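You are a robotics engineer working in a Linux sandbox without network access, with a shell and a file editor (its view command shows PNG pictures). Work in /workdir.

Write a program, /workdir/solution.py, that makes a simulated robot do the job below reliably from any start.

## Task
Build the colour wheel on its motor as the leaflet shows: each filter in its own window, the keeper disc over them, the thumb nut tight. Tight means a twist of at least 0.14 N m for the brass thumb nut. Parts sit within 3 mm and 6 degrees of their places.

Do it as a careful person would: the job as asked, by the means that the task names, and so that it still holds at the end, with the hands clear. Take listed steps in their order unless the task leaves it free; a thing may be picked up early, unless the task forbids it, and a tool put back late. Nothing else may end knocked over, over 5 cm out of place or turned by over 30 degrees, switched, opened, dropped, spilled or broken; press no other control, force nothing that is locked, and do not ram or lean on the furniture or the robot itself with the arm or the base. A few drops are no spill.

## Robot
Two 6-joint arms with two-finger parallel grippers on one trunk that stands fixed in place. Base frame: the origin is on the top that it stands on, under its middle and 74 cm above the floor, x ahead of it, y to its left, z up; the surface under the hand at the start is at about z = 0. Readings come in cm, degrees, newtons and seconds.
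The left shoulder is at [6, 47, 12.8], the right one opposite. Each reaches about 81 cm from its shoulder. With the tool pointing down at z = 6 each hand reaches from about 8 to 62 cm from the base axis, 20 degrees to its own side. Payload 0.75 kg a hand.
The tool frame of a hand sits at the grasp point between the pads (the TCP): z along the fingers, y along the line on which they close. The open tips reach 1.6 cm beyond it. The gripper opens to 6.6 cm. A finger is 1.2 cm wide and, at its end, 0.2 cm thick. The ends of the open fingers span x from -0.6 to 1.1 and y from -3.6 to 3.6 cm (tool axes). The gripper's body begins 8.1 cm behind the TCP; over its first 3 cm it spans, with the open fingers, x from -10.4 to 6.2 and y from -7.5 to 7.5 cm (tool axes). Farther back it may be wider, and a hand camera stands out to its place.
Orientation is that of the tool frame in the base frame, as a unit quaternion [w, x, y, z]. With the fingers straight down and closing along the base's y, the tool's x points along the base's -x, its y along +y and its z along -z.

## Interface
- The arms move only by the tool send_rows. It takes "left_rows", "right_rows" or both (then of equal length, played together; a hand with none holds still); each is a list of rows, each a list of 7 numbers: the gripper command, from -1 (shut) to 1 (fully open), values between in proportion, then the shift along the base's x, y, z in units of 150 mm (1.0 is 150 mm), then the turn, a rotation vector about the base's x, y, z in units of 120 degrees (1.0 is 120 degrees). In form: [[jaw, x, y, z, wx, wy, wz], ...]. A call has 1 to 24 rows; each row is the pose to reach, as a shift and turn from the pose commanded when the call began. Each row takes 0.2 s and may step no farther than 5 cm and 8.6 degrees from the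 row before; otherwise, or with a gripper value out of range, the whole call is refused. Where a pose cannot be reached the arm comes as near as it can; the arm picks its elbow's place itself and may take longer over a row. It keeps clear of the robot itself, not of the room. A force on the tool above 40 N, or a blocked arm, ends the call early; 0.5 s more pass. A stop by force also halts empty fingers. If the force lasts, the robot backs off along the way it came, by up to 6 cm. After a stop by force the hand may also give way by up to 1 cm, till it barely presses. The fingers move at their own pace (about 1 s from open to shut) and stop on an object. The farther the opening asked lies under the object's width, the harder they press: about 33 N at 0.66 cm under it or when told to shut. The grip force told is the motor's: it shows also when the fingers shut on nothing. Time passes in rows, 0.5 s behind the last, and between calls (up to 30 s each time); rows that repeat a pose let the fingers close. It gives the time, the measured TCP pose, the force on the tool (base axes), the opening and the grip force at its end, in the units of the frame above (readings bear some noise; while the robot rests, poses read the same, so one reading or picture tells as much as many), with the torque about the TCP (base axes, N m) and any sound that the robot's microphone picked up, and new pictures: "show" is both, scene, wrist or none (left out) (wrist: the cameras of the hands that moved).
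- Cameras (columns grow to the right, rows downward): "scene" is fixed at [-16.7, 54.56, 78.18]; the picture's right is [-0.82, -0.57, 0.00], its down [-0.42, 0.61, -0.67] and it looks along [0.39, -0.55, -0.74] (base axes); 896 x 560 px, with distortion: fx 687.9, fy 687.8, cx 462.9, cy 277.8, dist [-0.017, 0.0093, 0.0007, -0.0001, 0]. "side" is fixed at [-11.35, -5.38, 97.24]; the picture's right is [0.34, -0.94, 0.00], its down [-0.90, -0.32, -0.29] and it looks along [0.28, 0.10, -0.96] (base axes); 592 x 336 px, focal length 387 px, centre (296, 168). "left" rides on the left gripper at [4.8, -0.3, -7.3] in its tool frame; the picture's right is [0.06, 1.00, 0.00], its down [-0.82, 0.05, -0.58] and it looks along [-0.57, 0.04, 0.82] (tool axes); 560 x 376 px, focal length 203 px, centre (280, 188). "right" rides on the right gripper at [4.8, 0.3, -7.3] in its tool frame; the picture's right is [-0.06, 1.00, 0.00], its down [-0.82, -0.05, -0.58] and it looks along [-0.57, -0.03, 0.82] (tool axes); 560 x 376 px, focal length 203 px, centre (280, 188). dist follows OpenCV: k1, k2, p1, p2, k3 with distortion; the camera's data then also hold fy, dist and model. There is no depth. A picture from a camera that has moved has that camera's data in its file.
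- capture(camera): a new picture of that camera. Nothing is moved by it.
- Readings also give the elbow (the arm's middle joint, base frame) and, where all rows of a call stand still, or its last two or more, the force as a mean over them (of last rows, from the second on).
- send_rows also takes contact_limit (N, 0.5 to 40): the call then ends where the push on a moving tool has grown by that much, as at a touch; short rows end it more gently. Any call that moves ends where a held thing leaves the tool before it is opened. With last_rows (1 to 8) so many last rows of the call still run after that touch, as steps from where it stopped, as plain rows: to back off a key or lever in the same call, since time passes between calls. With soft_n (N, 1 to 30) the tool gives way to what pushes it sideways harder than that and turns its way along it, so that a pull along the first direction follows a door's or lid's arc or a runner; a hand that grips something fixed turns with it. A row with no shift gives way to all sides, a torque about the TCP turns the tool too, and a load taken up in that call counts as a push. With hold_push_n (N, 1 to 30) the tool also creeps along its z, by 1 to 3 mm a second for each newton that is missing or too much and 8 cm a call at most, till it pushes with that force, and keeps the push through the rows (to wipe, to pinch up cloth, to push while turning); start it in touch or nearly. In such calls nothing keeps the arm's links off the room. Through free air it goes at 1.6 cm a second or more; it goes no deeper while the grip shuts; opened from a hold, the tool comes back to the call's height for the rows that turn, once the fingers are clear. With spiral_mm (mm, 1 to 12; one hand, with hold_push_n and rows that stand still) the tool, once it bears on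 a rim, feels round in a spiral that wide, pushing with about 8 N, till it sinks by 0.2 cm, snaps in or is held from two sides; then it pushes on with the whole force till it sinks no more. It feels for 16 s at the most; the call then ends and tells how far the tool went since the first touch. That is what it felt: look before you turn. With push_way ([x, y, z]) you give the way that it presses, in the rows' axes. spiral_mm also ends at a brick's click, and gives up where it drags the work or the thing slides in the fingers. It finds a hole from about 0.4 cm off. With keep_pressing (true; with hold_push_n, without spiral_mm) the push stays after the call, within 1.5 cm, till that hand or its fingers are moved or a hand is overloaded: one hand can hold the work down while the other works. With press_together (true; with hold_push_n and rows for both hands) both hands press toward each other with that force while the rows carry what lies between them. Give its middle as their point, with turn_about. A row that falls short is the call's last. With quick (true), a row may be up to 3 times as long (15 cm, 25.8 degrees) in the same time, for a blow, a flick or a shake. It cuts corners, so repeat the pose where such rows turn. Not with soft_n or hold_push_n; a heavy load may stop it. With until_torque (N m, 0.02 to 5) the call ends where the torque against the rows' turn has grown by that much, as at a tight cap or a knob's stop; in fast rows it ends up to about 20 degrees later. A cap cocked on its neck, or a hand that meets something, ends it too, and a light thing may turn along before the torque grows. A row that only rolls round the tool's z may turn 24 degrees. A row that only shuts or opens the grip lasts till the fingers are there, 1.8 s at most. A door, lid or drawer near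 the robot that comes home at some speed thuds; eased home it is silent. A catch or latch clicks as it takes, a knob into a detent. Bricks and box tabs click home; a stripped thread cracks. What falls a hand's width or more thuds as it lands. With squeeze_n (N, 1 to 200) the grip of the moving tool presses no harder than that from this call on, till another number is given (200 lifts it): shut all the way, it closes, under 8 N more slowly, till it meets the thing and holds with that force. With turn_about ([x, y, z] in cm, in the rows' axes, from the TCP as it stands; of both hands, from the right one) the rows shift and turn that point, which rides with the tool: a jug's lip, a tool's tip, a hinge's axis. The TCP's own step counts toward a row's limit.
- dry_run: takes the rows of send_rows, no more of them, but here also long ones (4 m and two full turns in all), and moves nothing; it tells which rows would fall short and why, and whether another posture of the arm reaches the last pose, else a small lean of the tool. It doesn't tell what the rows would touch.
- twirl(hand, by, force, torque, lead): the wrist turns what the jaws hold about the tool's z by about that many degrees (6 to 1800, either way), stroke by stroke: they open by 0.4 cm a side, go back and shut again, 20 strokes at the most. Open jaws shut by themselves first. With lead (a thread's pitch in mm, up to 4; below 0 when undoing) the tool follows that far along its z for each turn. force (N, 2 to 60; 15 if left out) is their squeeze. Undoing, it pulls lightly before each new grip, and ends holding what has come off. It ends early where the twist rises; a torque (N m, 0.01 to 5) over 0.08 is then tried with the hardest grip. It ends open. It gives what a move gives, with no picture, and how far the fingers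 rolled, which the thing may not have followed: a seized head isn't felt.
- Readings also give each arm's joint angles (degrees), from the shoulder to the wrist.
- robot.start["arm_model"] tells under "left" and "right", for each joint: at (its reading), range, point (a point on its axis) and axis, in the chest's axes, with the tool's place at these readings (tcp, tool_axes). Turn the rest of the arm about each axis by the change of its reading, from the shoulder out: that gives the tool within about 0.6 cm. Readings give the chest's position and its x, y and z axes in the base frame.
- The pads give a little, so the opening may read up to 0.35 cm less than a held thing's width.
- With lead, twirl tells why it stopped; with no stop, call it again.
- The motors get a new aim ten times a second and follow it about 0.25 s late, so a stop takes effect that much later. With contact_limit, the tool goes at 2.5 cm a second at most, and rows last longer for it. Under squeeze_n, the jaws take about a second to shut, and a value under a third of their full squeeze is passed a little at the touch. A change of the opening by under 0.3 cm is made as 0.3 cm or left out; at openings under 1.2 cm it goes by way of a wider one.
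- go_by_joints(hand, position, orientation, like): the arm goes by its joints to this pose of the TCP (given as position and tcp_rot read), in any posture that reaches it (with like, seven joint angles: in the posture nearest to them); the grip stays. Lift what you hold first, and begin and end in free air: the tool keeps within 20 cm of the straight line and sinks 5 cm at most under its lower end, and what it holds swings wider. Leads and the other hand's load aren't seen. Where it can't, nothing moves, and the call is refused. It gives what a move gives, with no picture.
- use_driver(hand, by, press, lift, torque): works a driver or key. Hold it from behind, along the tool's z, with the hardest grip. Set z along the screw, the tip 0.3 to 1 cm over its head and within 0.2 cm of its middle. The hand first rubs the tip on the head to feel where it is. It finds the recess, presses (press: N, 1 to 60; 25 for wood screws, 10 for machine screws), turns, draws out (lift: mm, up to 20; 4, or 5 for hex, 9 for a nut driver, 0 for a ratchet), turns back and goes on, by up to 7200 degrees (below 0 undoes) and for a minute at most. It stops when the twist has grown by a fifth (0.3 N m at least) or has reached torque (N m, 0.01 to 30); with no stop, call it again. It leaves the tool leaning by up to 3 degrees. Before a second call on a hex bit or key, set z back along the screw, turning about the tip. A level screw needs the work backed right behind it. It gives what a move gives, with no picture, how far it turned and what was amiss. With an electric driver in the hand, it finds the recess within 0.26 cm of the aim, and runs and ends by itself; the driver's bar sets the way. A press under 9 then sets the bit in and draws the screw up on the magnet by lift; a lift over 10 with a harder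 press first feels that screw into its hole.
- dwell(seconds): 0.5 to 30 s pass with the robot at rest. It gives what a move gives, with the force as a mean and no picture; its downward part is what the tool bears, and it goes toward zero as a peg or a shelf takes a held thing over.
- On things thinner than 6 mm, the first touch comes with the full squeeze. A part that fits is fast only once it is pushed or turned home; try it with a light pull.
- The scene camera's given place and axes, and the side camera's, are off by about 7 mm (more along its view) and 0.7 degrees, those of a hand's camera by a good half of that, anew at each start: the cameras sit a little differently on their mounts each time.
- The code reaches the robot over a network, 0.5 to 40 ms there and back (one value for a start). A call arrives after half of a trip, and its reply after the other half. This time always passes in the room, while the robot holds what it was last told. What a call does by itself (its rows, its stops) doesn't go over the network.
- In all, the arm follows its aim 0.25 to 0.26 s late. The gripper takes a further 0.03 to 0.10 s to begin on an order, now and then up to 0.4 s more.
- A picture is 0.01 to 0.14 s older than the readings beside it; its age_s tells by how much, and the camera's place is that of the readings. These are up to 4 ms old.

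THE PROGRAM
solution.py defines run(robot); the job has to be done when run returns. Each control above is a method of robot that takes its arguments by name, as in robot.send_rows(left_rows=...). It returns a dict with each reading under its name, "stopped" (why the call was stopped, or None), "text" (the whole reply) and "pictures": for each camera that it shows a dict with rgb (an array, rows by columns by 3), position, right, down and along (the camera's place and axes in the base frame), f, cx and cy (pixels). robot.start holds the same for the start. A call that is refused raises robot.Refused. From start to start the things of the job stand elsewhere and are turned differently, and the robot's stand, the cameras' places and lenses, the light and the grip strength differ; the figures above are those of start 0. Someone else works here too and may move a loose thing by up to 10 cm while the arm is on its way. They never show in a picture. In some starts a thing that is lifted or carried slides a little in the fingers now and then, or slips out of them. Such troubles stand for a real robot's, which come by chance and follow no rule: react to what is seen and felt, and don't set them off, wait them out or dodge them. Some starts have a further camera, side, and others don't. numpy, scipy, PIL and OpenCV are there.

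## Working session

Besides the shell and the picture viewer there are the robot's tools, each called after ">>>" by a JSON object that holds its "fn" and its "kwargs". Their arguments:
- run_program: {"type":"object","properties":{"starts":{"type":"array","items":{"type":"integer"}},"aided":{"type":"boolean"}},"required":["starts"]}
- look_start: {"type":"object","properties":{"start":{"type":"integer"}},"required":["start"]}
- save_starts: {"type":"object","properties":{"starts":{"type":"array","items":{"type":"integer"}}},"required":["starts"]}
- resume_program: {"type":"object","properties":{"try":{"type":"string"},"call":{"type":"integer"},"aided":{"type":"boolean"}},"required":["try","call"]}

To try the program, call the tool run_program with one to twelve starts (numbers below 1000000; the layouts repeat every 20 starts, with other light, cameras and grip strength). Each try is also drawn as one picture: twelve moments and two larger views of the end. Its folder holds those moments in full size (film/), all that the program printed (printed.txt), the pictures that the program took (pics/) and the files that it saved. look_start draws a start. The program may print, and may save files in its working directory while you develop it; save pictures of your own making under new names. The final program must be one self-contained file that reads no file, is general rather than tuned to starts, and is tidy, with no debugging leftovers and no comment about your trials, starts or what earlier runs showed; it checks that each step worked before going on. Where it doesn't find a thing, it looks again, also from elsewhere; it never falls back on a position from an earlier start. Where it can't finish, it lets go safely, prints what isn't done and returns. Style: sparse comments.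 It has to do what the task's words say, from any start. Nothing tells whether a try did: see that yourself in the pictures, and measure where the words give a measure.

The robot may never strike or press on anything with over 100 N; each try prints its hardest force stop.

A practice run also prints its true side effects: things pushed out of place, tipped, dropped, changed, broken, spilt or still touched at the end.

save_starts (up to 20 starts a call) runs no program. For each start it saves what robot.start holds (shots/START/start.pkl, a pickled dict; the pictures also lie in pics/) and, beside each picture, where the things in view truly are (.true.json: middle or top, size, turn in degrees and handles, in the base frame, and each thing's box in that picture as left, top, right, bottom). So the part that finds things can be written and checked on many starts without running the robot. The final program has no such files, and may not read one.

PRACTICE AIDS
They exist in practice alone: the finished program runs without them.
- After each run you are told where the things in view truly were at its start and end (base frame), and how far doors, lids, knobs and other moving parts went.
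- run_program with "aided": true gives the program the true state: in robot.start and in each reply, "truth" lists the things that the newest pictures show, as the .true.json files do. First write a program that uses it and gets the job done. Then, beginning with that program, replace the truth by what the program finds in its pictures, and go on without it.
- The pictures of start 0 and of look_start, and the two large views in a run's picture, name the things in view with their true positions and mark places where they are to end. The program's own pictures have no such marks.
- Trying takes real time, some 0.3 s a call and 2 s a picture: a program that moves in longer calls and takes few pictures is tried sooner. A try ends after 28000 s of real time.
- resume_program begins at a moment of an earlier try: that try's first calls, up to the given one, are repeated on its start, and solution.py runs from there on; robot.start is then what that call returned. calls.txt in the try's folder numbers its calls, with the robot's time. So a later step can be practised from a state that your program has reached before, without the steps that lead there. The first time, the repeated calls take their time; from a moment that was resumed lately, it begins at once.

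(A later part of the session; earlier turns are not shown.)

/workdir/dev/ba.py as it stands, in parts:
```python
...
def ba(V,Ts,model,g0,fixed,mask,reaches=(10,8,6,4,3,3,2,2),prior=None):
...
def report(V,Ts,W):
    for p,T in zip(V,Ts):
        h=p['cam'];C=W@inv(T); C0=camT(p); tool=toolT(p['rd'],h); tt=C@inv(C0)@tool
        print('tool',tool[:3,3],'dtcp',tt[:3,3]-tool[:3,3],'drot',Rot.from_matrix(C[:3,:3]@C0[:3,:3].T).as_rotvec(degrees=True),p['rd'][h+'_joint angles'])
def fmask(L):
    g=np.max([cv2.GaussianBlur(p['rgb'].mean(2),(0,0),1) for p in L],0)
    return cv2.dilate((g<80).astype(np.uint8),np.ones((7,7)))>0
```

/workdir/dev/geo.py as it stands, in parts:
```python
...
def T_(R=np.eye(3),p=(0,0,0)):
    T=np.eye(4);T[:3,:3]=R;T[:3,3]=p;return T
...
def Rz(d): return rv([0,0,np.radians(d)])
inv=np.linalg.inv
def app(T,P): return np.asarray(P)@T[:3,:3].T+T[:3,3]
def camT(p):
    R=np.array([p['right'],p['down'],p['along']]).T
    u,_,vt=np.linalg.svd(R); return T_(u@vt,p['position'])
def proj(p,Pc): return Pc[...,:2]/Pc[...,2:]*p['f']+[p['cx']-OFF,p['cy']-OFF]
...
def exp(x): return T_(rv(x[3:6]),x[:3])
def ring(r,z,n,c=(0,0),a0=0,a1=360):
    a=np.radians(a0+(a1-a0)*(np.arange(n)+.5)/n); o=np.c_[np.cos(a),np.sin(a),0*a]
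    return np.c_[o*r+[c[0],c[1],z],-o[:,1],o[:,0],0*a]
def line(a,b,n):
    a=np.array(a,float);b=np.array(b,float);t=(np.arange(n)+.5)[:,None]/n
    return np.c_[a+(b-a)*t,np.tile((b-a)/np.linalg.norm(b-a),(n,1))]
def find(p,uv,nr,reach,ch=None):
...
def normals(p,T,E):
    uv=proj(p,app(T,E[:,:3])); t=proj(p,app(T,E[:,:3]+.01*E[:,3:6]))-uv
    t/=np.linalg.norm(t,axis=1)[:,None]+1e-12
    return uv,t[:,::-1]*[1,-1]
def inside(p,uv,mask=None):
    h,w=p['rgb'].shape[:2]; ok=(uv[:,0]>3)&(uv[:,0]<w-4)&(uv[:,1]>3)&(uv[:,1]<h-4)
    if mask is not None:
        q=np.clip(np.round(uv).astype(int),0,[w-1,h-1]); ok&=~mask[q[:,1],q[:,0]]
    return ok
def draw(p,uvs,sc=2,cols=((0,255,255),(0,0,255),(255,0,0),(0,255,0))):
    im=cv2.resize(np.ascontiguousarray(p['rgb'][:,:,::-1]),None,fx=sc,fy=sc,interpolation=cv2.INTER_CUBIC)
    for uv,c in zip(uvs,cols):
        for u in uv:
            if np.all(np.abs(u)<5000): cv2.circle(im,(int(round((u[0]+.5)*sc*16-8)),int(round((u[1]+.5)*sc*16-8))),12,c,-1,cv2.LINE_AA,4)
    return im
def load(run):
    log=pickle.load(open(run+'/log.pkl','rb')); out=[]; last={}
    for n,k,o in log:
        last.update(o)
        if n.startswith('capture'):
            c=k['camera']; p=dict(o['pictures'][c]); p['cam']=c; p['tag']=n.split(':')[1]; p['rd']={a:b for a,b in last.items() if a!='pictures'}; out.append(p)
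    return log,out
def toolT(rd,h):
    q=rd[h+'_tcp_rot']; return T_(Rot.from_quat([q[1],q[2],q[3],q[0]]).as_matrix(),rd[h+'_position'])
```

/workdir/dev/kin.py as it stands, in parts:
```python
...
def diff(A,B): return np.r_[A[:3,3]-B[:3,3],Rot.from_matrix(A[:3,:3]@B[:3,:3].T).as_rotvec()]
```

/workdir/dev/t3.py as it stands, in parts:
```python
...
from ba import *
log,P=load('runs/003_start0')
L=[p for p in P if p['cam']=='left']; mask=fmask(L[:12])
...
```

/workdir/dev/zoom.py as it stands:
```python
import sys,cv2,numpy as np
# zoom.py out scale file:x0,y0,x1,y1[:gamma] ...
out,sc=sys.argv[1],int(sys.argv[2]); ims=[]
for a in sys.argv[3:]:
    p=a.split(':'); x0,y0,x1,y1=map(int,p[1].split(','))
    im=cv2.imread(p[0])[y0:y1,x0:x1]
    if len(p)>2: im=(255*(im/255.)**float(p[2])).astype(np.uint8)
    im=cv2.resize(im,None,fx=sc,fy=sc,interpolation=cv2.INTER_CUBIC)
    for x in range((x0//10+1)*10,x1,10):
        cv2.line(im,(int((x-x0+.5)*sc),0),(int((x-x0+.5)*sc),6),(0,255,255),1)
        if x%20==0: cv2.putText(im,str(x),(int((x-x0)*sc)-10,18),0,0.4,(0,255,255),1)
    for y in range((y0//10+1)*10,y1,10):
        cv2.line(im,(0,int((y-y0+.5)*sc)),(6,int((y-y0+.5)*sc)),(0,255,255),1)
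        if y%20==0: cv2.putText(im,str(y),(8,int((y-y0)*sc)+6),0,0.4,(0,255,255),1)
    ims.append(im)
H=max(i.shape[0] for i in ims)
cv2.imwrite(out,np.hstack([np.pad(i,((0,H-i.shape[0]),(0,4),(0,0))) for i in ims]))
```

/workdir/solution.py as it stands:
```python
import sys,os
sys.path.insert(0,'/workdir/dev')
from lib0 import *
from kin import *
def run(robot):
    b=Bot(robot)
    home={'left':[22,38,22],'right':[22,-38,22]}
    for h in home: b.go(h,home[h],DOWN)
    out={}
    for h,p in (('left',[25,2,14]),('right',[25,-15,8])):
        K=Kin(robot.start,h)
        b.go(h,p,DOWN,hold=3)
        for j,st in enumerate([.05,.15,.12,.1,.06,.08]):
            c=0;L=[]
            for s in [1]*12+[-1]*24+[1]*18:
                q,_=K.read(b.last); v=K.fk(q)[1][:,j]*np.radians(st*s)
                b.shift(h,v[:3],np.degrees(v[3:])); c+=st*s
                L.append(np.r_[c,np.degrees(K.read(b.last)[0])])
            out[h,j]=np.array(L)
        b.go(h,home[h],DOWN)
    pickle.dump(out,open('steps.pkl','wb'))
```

View /workdir/dev/a.png

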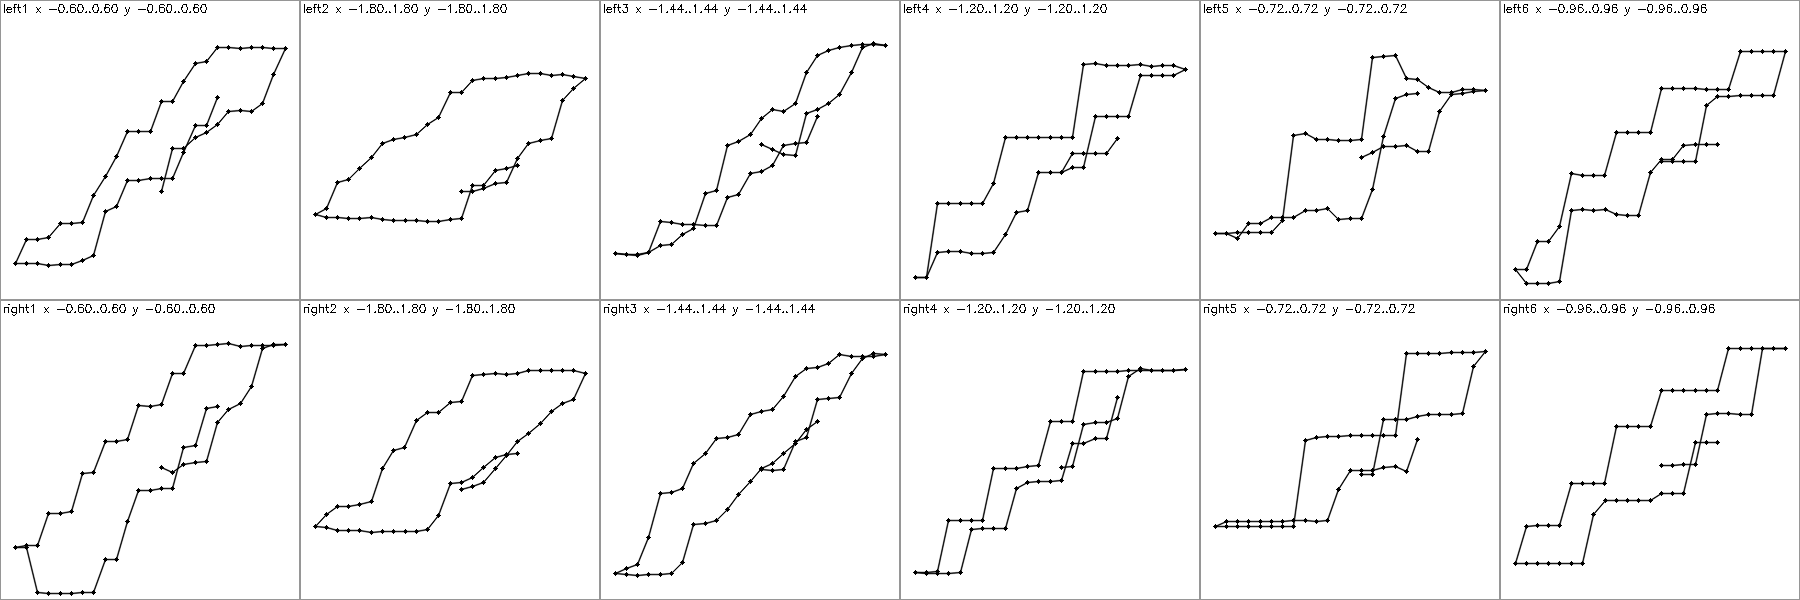

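```bash
cd /workdir
P=runs/004_start0/pics; python3 dev/zoom.py dev/a.png 8 $P/006_left.png:180,135,240,215:0.6 $P/006_left.png:340,135,400,215:0.6 $P/015_left.png:260,135,325,215:0.6
cat > dev/t8.py <<'E'
import sys; sys.path.insert(0,'dev')
from ba import *
from kin import *
mounts={('0','left'):[-.49,-.2,.37,.48,.05,.04],('0','right'):[-.06,.23,-.1,.26,.28,.14],('7','left'):[.02,.21,-.25,-.28,.37,.1],('7','right'):[.29,.09,-.15,.03,.02,.06]}
V=[];Ms=[];M0=[];ids=[]
for i,(s,h) in enumerate(mounts):
    log,P=load('runs/004_start'+s); pp=[p for p in P if p['cam']==h]
    A=[inv(toolT(p['rd'],h))@camT(p) for p in pp]; N=T_(Rot.from_matrix([a[:3,:3] for a in A]).mean().as_matrix(),np.mean([a[:3,3] for a in A],0))
    if s=='0': print(h,N.round(4))
    m=np.array(mounts[s,h]); M0.append(N@exp(np.r_[m[:3],np.radians(m[3:])]))
    for p in pp:
        if p['tag']=='finger' and p['rd'][h+'_width']>1: V.append(p); ids.append(i)
# vertices: a (outer edge, up), b (tip, camera side), c (tip, far side), d (inner edge, up)
g0=np.array([.6,.15,1.6, .25,.55, .6,0,1.6, -.6,0, -.2,.06])
def model(g,w):
    b=g[:3]; a=b+3*np.array([g[3],g[4],-1]); c0=g[5:8]; c=np.r_[g[8:10],g[7]]; d=c+5*np.array([g[10],g[11],-1])
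    E=np.vstack([line(b+(a-b)*.05,a,14),line(c0+(c-c0)*.15,c0+(c-c0)*.85,5),line(c+(d-c)*.05,d,16)]); E[:,1]+=w/2
    return np.vstack([E,E*[1,-1,1,1,-1,1]])
g=g0.copy(); Ms=list(M0)
for it,reach in enumerate([14,10,8,6,4,3,2,2]):
    obs=[]
    for p,i in zip(V,ids):
        uv,nr=normals(p,inv(Ms[i]),model(g,p['rd'][p['cam']+'_width'])); d,s=find(p,uv,nr,reach); obs.append((uv+nr*d[:,None],nr,inside(p,uv)&(s>8)))
    def res(x):
        gg=g+x[:12]; r=[(gg-g0)*np.array([1,1,100,1,1,1,1,100,1,1,1,1]),[100*(gg[0]-gg[5])]]; Mn=[M@exp(x[12+6*i:18+6*i]) for i,M in enumerate(Ms)]
        for a,b in zip(Mn,M0): r.append(diff(a,b)/[.02,.02,.3,.002,.002,.003]*.3)
        for p,i,(q,nr,ok) in zip(V,ids,obs): r.append(((proj(p,app(inv(Mn[i]),model(gg,p['rd'][p['cam']+'_width'])[:,:3]))-q)*nr).sum(1)[ok])
        return np.concatenate(r)
    x=least_squares(res,np.zeros(36),loss='cauchy',f_scale=max(.5,reach/4),max_nfev=12).x; g=g+x[:12]; Ms=[M@exp(x[12+6*i:18+6*i]) for i,M in enumerate(Ms)]
print(g.round(3).tolist(),np.median(np.abs(res(x*0))))
for a,b in zip(Ms,M0): print(diff(a,b)*[1,1,1,57,57,57],a[:3,3])
ims=[draw(V[k],[proj(V[k],app(inv(Ms[ids[k]]),model(g,V[k]['rd'][V[k]['cam']+'_width'])[:,:3]))],2)[240:640,240:900] for k in (0,6,12)]
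cv2.imwrite('dev/b.png',np.hstack(ims))
E
python3 dev/t8.py
```

```text
left [[ 0.06 -0.82 -0.57  4.75]
 [ 1.    0.05  0.03 -0.31]
 [-0.   -0.57  0.82 -7.29]
 [ 0.    0.    0.    1.  ]]
right [[-0.06 -0.82 -0.57  4.78]
 [ 1.   -0.05 -0.04  0.29]
 [-0.   -0.57  0.82 -7.29]
 [ 0.    0.    0.    1.  ]]
[0.83, 0.184, 1.6, 0.201, 0.437, 0.83, -0.006, 1.6, -0.126, -0.008, -0.365, 0.101] 0.08382919742717425
[ 0.01 -0.04 -0.01 -0.07 -0.02 -0.69] [ 4.68 -0.83 -6.89]
[-0.05 -0.01  0.06  0.07 -0.09  0.18] [ 4.6   0.21 -7.44]
[ 0.02 -0.03 -0.3  -0.11 -0.    0.22] [ 4.76 -0.25 -7.92]
[-0.12  0.05  0.49  0.13  0.11 -0.02] [ 4.65  0.62 -6.98]
```

View /workdir/dev/a.png

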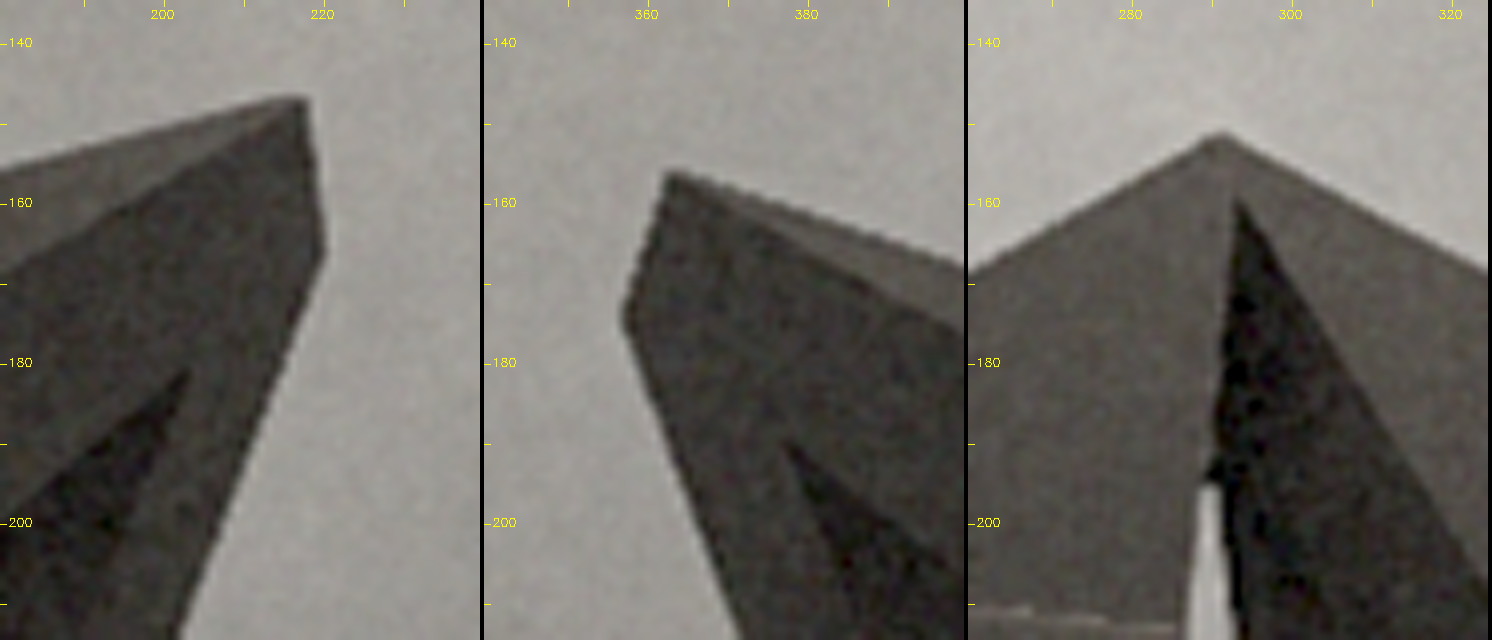

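View /workdir/dev/b.png

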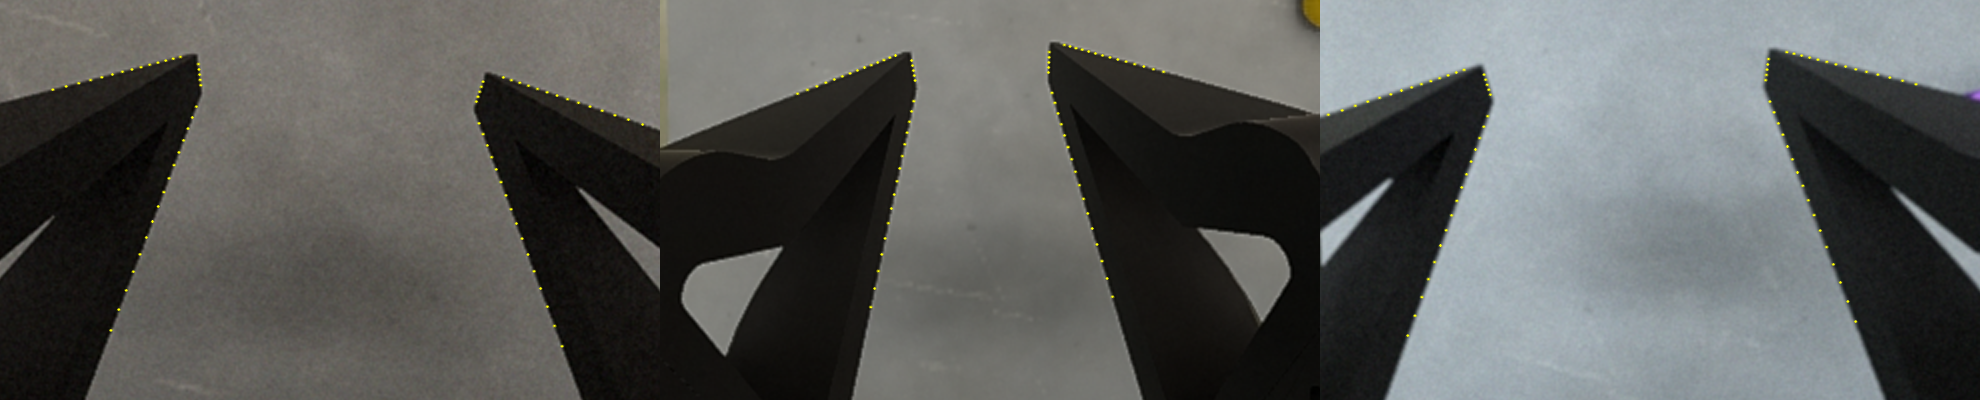

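```bash
cd /workdir
cat > dev/t9.py <<'E'
import pickle, json, glob, cv2, numpy as np, os,sys
sys.path.insert(0,'dev')
from geo import *
S={}; tb=[]
for d in sorted(glob.glob('shots/*')):
    s=pickle.load(open(d+'/start.pkl','rb'))
    for c,p in s['pictures'].items():
        T=inv(camT(p)); g=np.mgrid[0:50:2,-38:38:2,0:1].reshape(3,-1).T; Pc=app(T,g); uv=proj(p,Pc); ok=inside(p,uv)&(Pc[:,2]>0)
        if c in('left','right'): ok&=uv[:,1]<140
        if ok.sum()<10: continue
        q=uv[ok].astype(int); px=p['rgb'][q[:,1],q[:,0]].astype(float); px=px[np.abs(px.mean(1)/np.percentile(px.mean(1),60)-1)<.2]; t=np.median(px,0); tb.append(t)
        im=p['rgb'].astype(np.float32)/t.astype(np.float32); hsv=cv2.cvtColor(im,cv2.COLOR_RGB2HSV)
        for th in json.load(open(f'{d}/pics/000_{c}.true.json'))['things']:
            if 'box' in th and th['size'][0]<4:
                b=th['box']
                if min(b)<0: continue
                x=hsv[b[1]:b[3]+1,b[0]:b[2]+1].reshape(-1,3); m=(x[:,1]>.35)&(x[:,2]*x[:,1]>.2)
                if m.mean()<.3: continue
                w=x[m,1]*x[m,2]; hu=np.degrees(np.angle((w*np.exp(1j*np.radians(x[m,0]))).sum()))%360
                S.setdefault(th['name'],[]).append([(hu+10)%360-10,np.median(x[m,1]),np.median(x[m,2]),np.percentile(x[m,2],85)])
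np.set_printoptions(precision=2,suppress=True,linewidth=200)
print(np.percentile(tb,[0,10,50,90,100],axis=0).T)
for n,v in S.items(): print(n.ljust(16),len(v),*np.percentile(v,[0,5,50,95,100],axis=0).T)
E
python3 dev/t9.py
cat > dev/t10.py <<'E'
import sys; sys.path.insert(0,'dev')
from ba import *
log,P=load('runs/003_start0')
R_=[p for p in P if p['cam']=='right']; mask=fmask(R_)
def init(p,W,z,uv):
    T=inv(camT(p))@W; c=app(T,[0,0,z]); r=np.r_[(np.array(uv)-[279.5,187.5])/p['f'],1]; r=r/np.linalg.norm(r)*np.linalg.norm(c); return T_(p=r-c)@T
V=R_[2:4]; W=T_(Rz(0),[28.3,-26.6,0])
def model(R,ri,z,zf): return np.vstack([ring(R,z,40),ring(ri,z,30),ring(R,zf,12,a0=140,a1=220)])
E,Ts=ba(V,[init(p,W,1.8,u) for p,u in zip(V,[(289,145),(298,122)])],model,dict(R=1.6,ri=1.15,z=1.8,zf=.6),['R','z'],mask,(3,3,2,2,2,2),prior=.2); report(V,Ts,W)
X=np.vstack([ring(1.27,0,40,a0=130,a1=230)])
ims=[draw(p,[proj(p,app(T,E[:,:3])),proj(p,app(T,X[:,:3]))],6)[y*6:(y+85)*6,255*6:340*6] for p,T,y in zip(V,Ts,(100,65))]
V=R_[0:3]; W=T_(Rz(0),[36.1,-24.3,0])
def model(R,ri,z): return np.vstack([ring(R,z,40),ring(ri,z,16)])
E,Ts=ba(V,[init(p,W,1.5,u) for p,u in zip(V,[(297,126),(277,146),(321.5,243)])],model,dict(R=1.26,ri=.42,z=1.5),['R','z'],mask,(3,3,2,2,2,2),prior=1); report(V,Ts,W)
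X=np.vstack([ring(1.28,0,20,a0=130,a1=230)])
ims+=[draw(p,[proj(p,app(T,E[:,:3])),proj(p,app(T,X[:,:3]))],6)[y*6:(y+85)*6,x*6:(x+70)*6] for p,T,y,x in zip(V[1:],Ts[1:],(100,190),(242,286))]
cv2.imwrite('dev/b.png',np.hstack(ims))
E
python3 dev/t10.py
```

```text
[[ 74.  106.  133.  150.  209. ]
 [ 76.  108.  136.  156.4 219.5]
 [ 79.  108.  134.5 156.1 209. ]]
red filter       57 [0.05 0.47 1.33 1.89 2.34] [0.44 0.57 0.71 0.85 0.86] [0.94 1.26 1.5  1.72 1.74] [1.45 1.56 1.75 1.96 2.13]
green filter     55 [126.26 127.25 130.47 132.74 133.48] [0.41 0.48 0.73 0.78 0.78] [0.5  1.02 1.23 1.37 1.48] [0.58 1.17 1.37 1.5  1.6 ]
yellow filter    60 [48.7  49.39 51.67 56.74 58.39] [0.39 0.47 0.68 0.85 0.9 ] [1.23 1.37 1.72 2.02 2.24] [1.45 1.63 1.87 2.27 2.5 ]
purple filter    60 [268.35 269.15 271.99 274.36 276.36] [0.47 0.49 0.7  0.78 0.83] [0.72 1.04 1.34 1.52 1.63] [1.09 1.38 1.57 1.77 1.82]
orange filter    66 [20.11 22.12 25.19 27.82 36.6 ] [0.48 0.55 0.72 0.87 0.9 ] [0.87 1.33 1.63 1.87 2.12] [1.22 1.56 1.85 2.12 2.34]
teal filter      50 [175.28 177.45 179.19 180.28 181.25] [0.41 0.44 0.73 0.83 0.87] [0.51 0.97 1.36 1.54 1.57] [0.6  1.36 1.54 1.71 1.76]
pink filter      46 [321.24 326.59 330.46 333.01 334.01] [0.37 0.39 0.45 0.51 0.59] [0.8  0.91 1.74 2.1  2.21] [1.33 1.63 1.88 2.32 2.41]
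brass thumb nut  49 [37.29 39.46 41.76 48.12 52.51] [0.39 0.47 0.71 0.79 0.82] [0.62 0.86 1.31 1.83 2.12] [0.72 0.98 1.5  2.05 2.21]
blue filter      63 [222.11 225.79 228.34 231.06 233.58] [0.44 0.56 0.74 0.83 0.85] [0.5  1.2  1.43 1.67 1.73] [0.55 1.45 1.67 1.89 1.94]
{'R': 1.6, 'ri': 1.15, 'z': 1.8, 'zf': 0.583} 0.19619348877662746
tool [ 28.28 -26.48   4.54] dtcp [ 0.38 -0.49  0.21] drot [-1.6   2.19 -0.01] [42.6, 1.3, 0.0, 126.0, 0.1, 53.4, 42.3]
tool [ 27.31 -26.64   4.01] dtcp [ 0.51 -0.9   0.65] drot [-1.43 -4.51  0.03] [67.4, -4.2, 0.0, 147.0, -66.5, 40.2, 121.9]
{'R': 1.26, 'ri': 0.382, 'z': 1.5} 0.12117028584165321
tool [ 35.7  -25.     9.85] dtcp [ 0.02 -0.59 -0.1 ] drot [ 0.06  0.03 -0.  ] [36.5, 7.0, 0.0, 106.6, 0.1, 66.6, 36.4]
tool [ 36.57 -23.66   3.4 ] dtcp [ 0.34 -0.59 -0.06] drot [0.06 0.05 0.  ] [37.3, 14.9, 0.0, 109.4, 0.1, 55.1, 37.3]
tool [ 28.28 -26.48   4.54] dtcp [ 0.41 -0.46  0.2 ] drot [-0.78  2.36 -0.  ] [42.6, 1.3, 0.0, 126.0, 0.1, 53.4, 42.3]
```

View /workdir/dev/b.png

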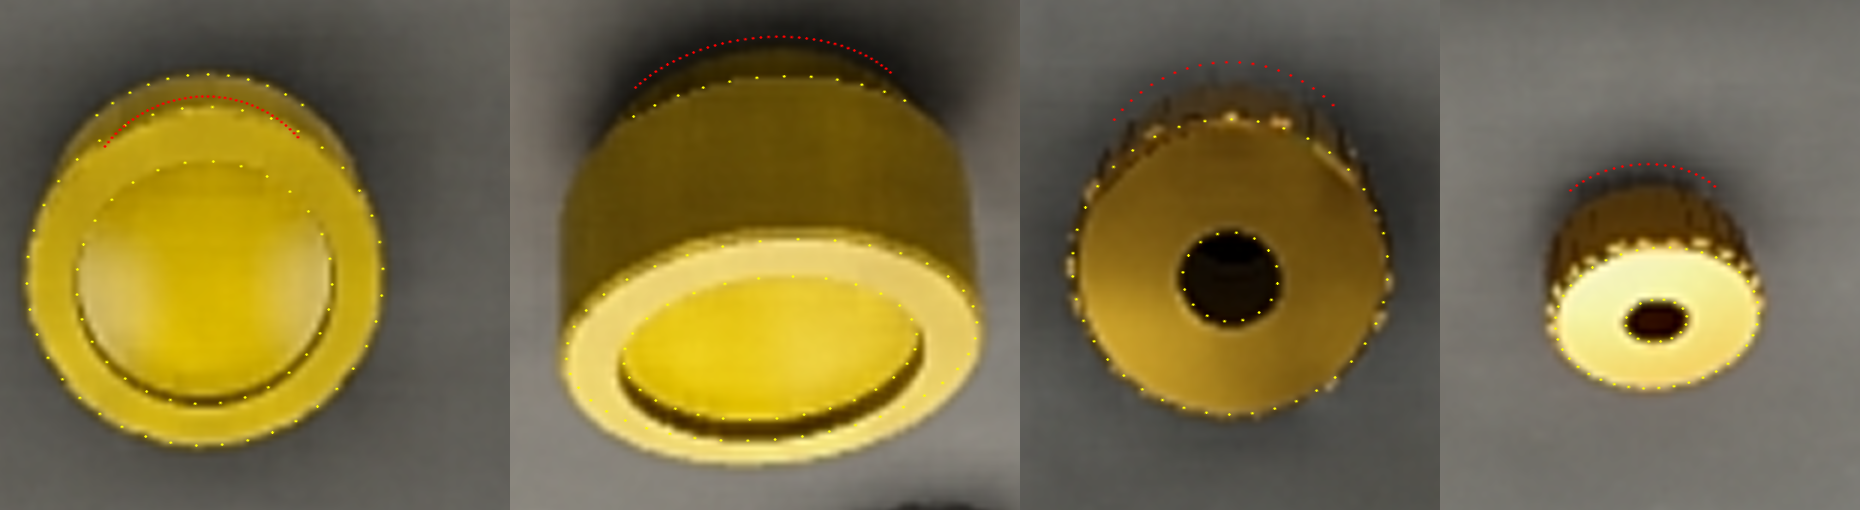

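```bash
cd /workdir; ls; ls dev runs; wc -l dev/*.py; cat dev/geo.py dev/kin.py
```

```text
dev
pics
runs
shots
solution.py
start0
dev:
Ts.pkl
__pycache__
a.png
b.png
ba.py
c.png
geo.py
kin.py
leaf.py
lib0.py
mont.py
ov.py
ov0.png
ov1.png
ov2.png
ov3.png
ov4.png
plot.py
t1.py
t10.py
t2.py
t3.py
t4.py
t5.py
t6.py
t7.py
t8.py
t9.py
zoom.py

runs:
002_start1
003_start0
004_start0
004_start7
005_start0
006_start27
   28 dev/ba.py
   58 dev/geo.py
   25 dev/kin.py
   13 dev/leaf.py
   31 dev/lib0.py
    9 dev/mont.py
   13 dev/ov.py
    9 dev/plot.py
   40 dev/t1.py
   17 dev/t10.py
   21 dev/t2.py
   49 dev/t3.py
   12 dev/t4.py
   15 dev/t5.py
   34 dev/t6.py
   24 dev/t7.py
   33 dev/t8.py
   23 dev/t9.py
   17 dev/zoom.py
  471 total
import numpy as np, cv2, pickle, json
from scipy.spatial.transform import Rotation as Rot
from scipy.optimize import least_squares
def T_(R=np.eye(3),p=(0,0,0)):
    T=np.eye(4);T[:3,:3]=R;T[:3,3]=p;return T
def rv(v): return Rot.from_rotvec(v).as_matrix()
def Rz(d): return rv([0,0,np.radians(d)])
inv=np.linalg.inv
def app(T,P): return np.asarray(P)@T[:3,:3].T+T[:3,3]
def camT(p):
    R=np.array([p['right'],p['down'],p['along']]).T
    u,_,vt=np.linalg.svd(R); return T_(u@vt,p['position'])
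def proj(p,Pc): return Pc[...,:2]/Pc[...,2:]*p['f']+[p['cx']-OFF,p['cy']-OFF]
OFF=0.5
def exp(x): return T_(rv(x[3:6]),x[:3])
def ring(r,z,n,c=(0,0),a0=0,a1=360):
    a=np.radians(a0+(a1-a0)*(np.arange(n)+.5)/n); o=np.c_[np.cos(a),np.sin(a),0*a]
    return np.c_[o*r+[c[0],c[1],z],-o[:,1],o[:,0],0*a]
def line(a,b,n):
    a=np.array(a,float);b=np.array(b,float);t=(np.arange(n)+.5)[:,None]/n
    return np.c_[a+(b-a)*t,np.tile((b-a)/np.linalg.norm(b-a),(n,1))]
def find(p,uv,nr,reach,ch=None):
    im=p.get('_f')
    if im is None: im=p['_f']=cv2.GaussianBlur(np.sqrt(p['rgb'].astype(np.float32)+4)*16,(0,0),0.7)
    s=np.arange(-reach-1,reach+1.01,.5); tg=nr[:,::-1]*[1,-1]
    pr=0
    for k in (-1,0,1):
        q=(uv[:,None]+nr[:,None]*s[None,:,None]+tg[:,None]*k).astype(np.float32)
        pr=pr+cv2.remap(im,q[...,0],q[...,1],cv2.INTER_LINEAR,borderMode=cv2.BORDER_REPLICATE)/3
    g=np.sqrt(((pr[:,2:]-pr[:,:-2])**2).mean(2)); s=s[1:-1]
    pk=(g[:,1:-1]>=g[:,:-2])&(g[:,1:-1]>=g[:,2:])
    i=np.argmax(g[:,1:-1]*pk*np.exp(-.5*(s[1:-1]/reach)**2),1)+1; j=np.arange(len(i))
    a,b,c=g[j,i-1],g[j,i],g[j,i+1]
    return s[i]+.25*np.clip((a-c)/np.minimum(a-2*b+c,-1e-6),-2,2), b*pk[j,i-1]
def normals(p,T,E):
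    uv=proj(p,app(T,E[:,:3])); t=proj(p,app(T,E[:,:3]+.01*E[:,3:6]))-uv
    t/=np.linalg.norm(t,axis=1)[:,None]+1e-12
    return uv,t[:,::-1]*[1,-1]
def inside(p,uv,mask=None):
    h,w=p['rgb'].shape[:2]; ok=(uv[:,0]>3)&(uv[:,0]<w-4)&(uv[:,1]>3)&(uv[:,1]<h-4)
    if mask is not None:
        q=np.clip(np.round(uv).astype(int),0,[w-1,h-1]); ok&=~mask[q[:,1],q[:,0]]
    return ok
def draw(p,uvs,sc=2,cols=((0,255,255),(0,0,255),(255,0,0),(0,255,0))):
    im=cv2.resize(np.ascontiguousarray(p['rgb'][:,:,::-1]),None,fx=sc,fy=sc,interpolation=cv2.INTER_CUBIC)
    for uv,c in zip(uvs,cols):
        for u in uv:
            if np.all(np.abs(u)<5000): cv2.circle(im,(int(round((u[0]+.5)*sc*16-8)),int(round((u[1]+.5)*sc*16-8))),12,c,-1,cv2.LINE_AA,4)
    return im
def load(run):
    log=pickle.load(open(run+'/log.pkl','rb')); out=[]; last={}
    for n,k,o in log:
        last.update(o)
        if n.startswith('capture'):
            c=k['camera']; p=dict(o['pictures'][c]); p['cam']=c; p['tag']=n.split(':')[1]; p['rd']={a:b for a,b in last.items() if a!='pictures'}; out.append(p)
    return log,out
def toolT(rd,h):
    q=rd[h+'_tcp_rot']; return T_(Rot.from_quat([q[1],q[2],q[3],q[0]]).as_matrix(),rd[h+'_position'])
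from geo import *
J6=[0,1,3,4,5,6]
class Kin:
    def __init__(s,start,h):
        m=start['arm_model'][h]; s.h=h
        A=np.array(start['chest axes'],float).T; c=np.array(start['chest position'])
        s.q0=np.radians(np.array(m['at'])[J6]); s.pt=np.array(m['point'])[J6]@A.T+c
        ax=np.array(m['axis'])[J6]@A.T; s.ax=ax/np.linalg.norm(ax,axis=1)[:,None]
        u,_,vt=np.linalg.svd(A@np.array(m['tool_axes']).T); s.T0=T_(u@vt,A@m['tcp']+c)
    def fk(s,q):
        T=np.eye(4); ax=[];pt=[]
        for a,p,d in zip(s.ax,s.pt,q-s.q0):
            ax.append(T[:3,:3]@a); pt.append(app(T,p)); R=rv(a*d); T=T@T_(R,p-R@p)
        T=T@s.T0; ax=np.array(ax);pt=np.array(pt)
        return T,np.vstack([np.cross(ax,T[:3,3]-pt).T,ax.T]),pt
    def ik(s,T,q):
        for i in range(20):
            F,J,_=s.fk(q); e=diff(T,F); q=q+np.linalg.solve(J.T@J+1e-6*np.eye(6),J.T@e)
            if np.abs(e).max()<1e-6: break
        return q
    def read(s,rd):
        q=np.radians(np.array(rd[s.h+'_joint angles'])[J6]); F,J,_=s.fk(q); e=diff(toolT(rd,s.h),F)
        W=np.array([1/.007]*3+[1/.0006]*3); A=np.vstack([J*W[:,None],np.eye(6)/.0005])
        return q+np.linalg.lstsq(A,np.r_[e*W,np.zeros(6)],rcond=None)[0],e
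def diff(A,B): return np.r_[A[:3,3]-B[:3,3],Rot.from_matrix(A[:3,:3]@B[:3,:3].T).as_rotvec()]
```

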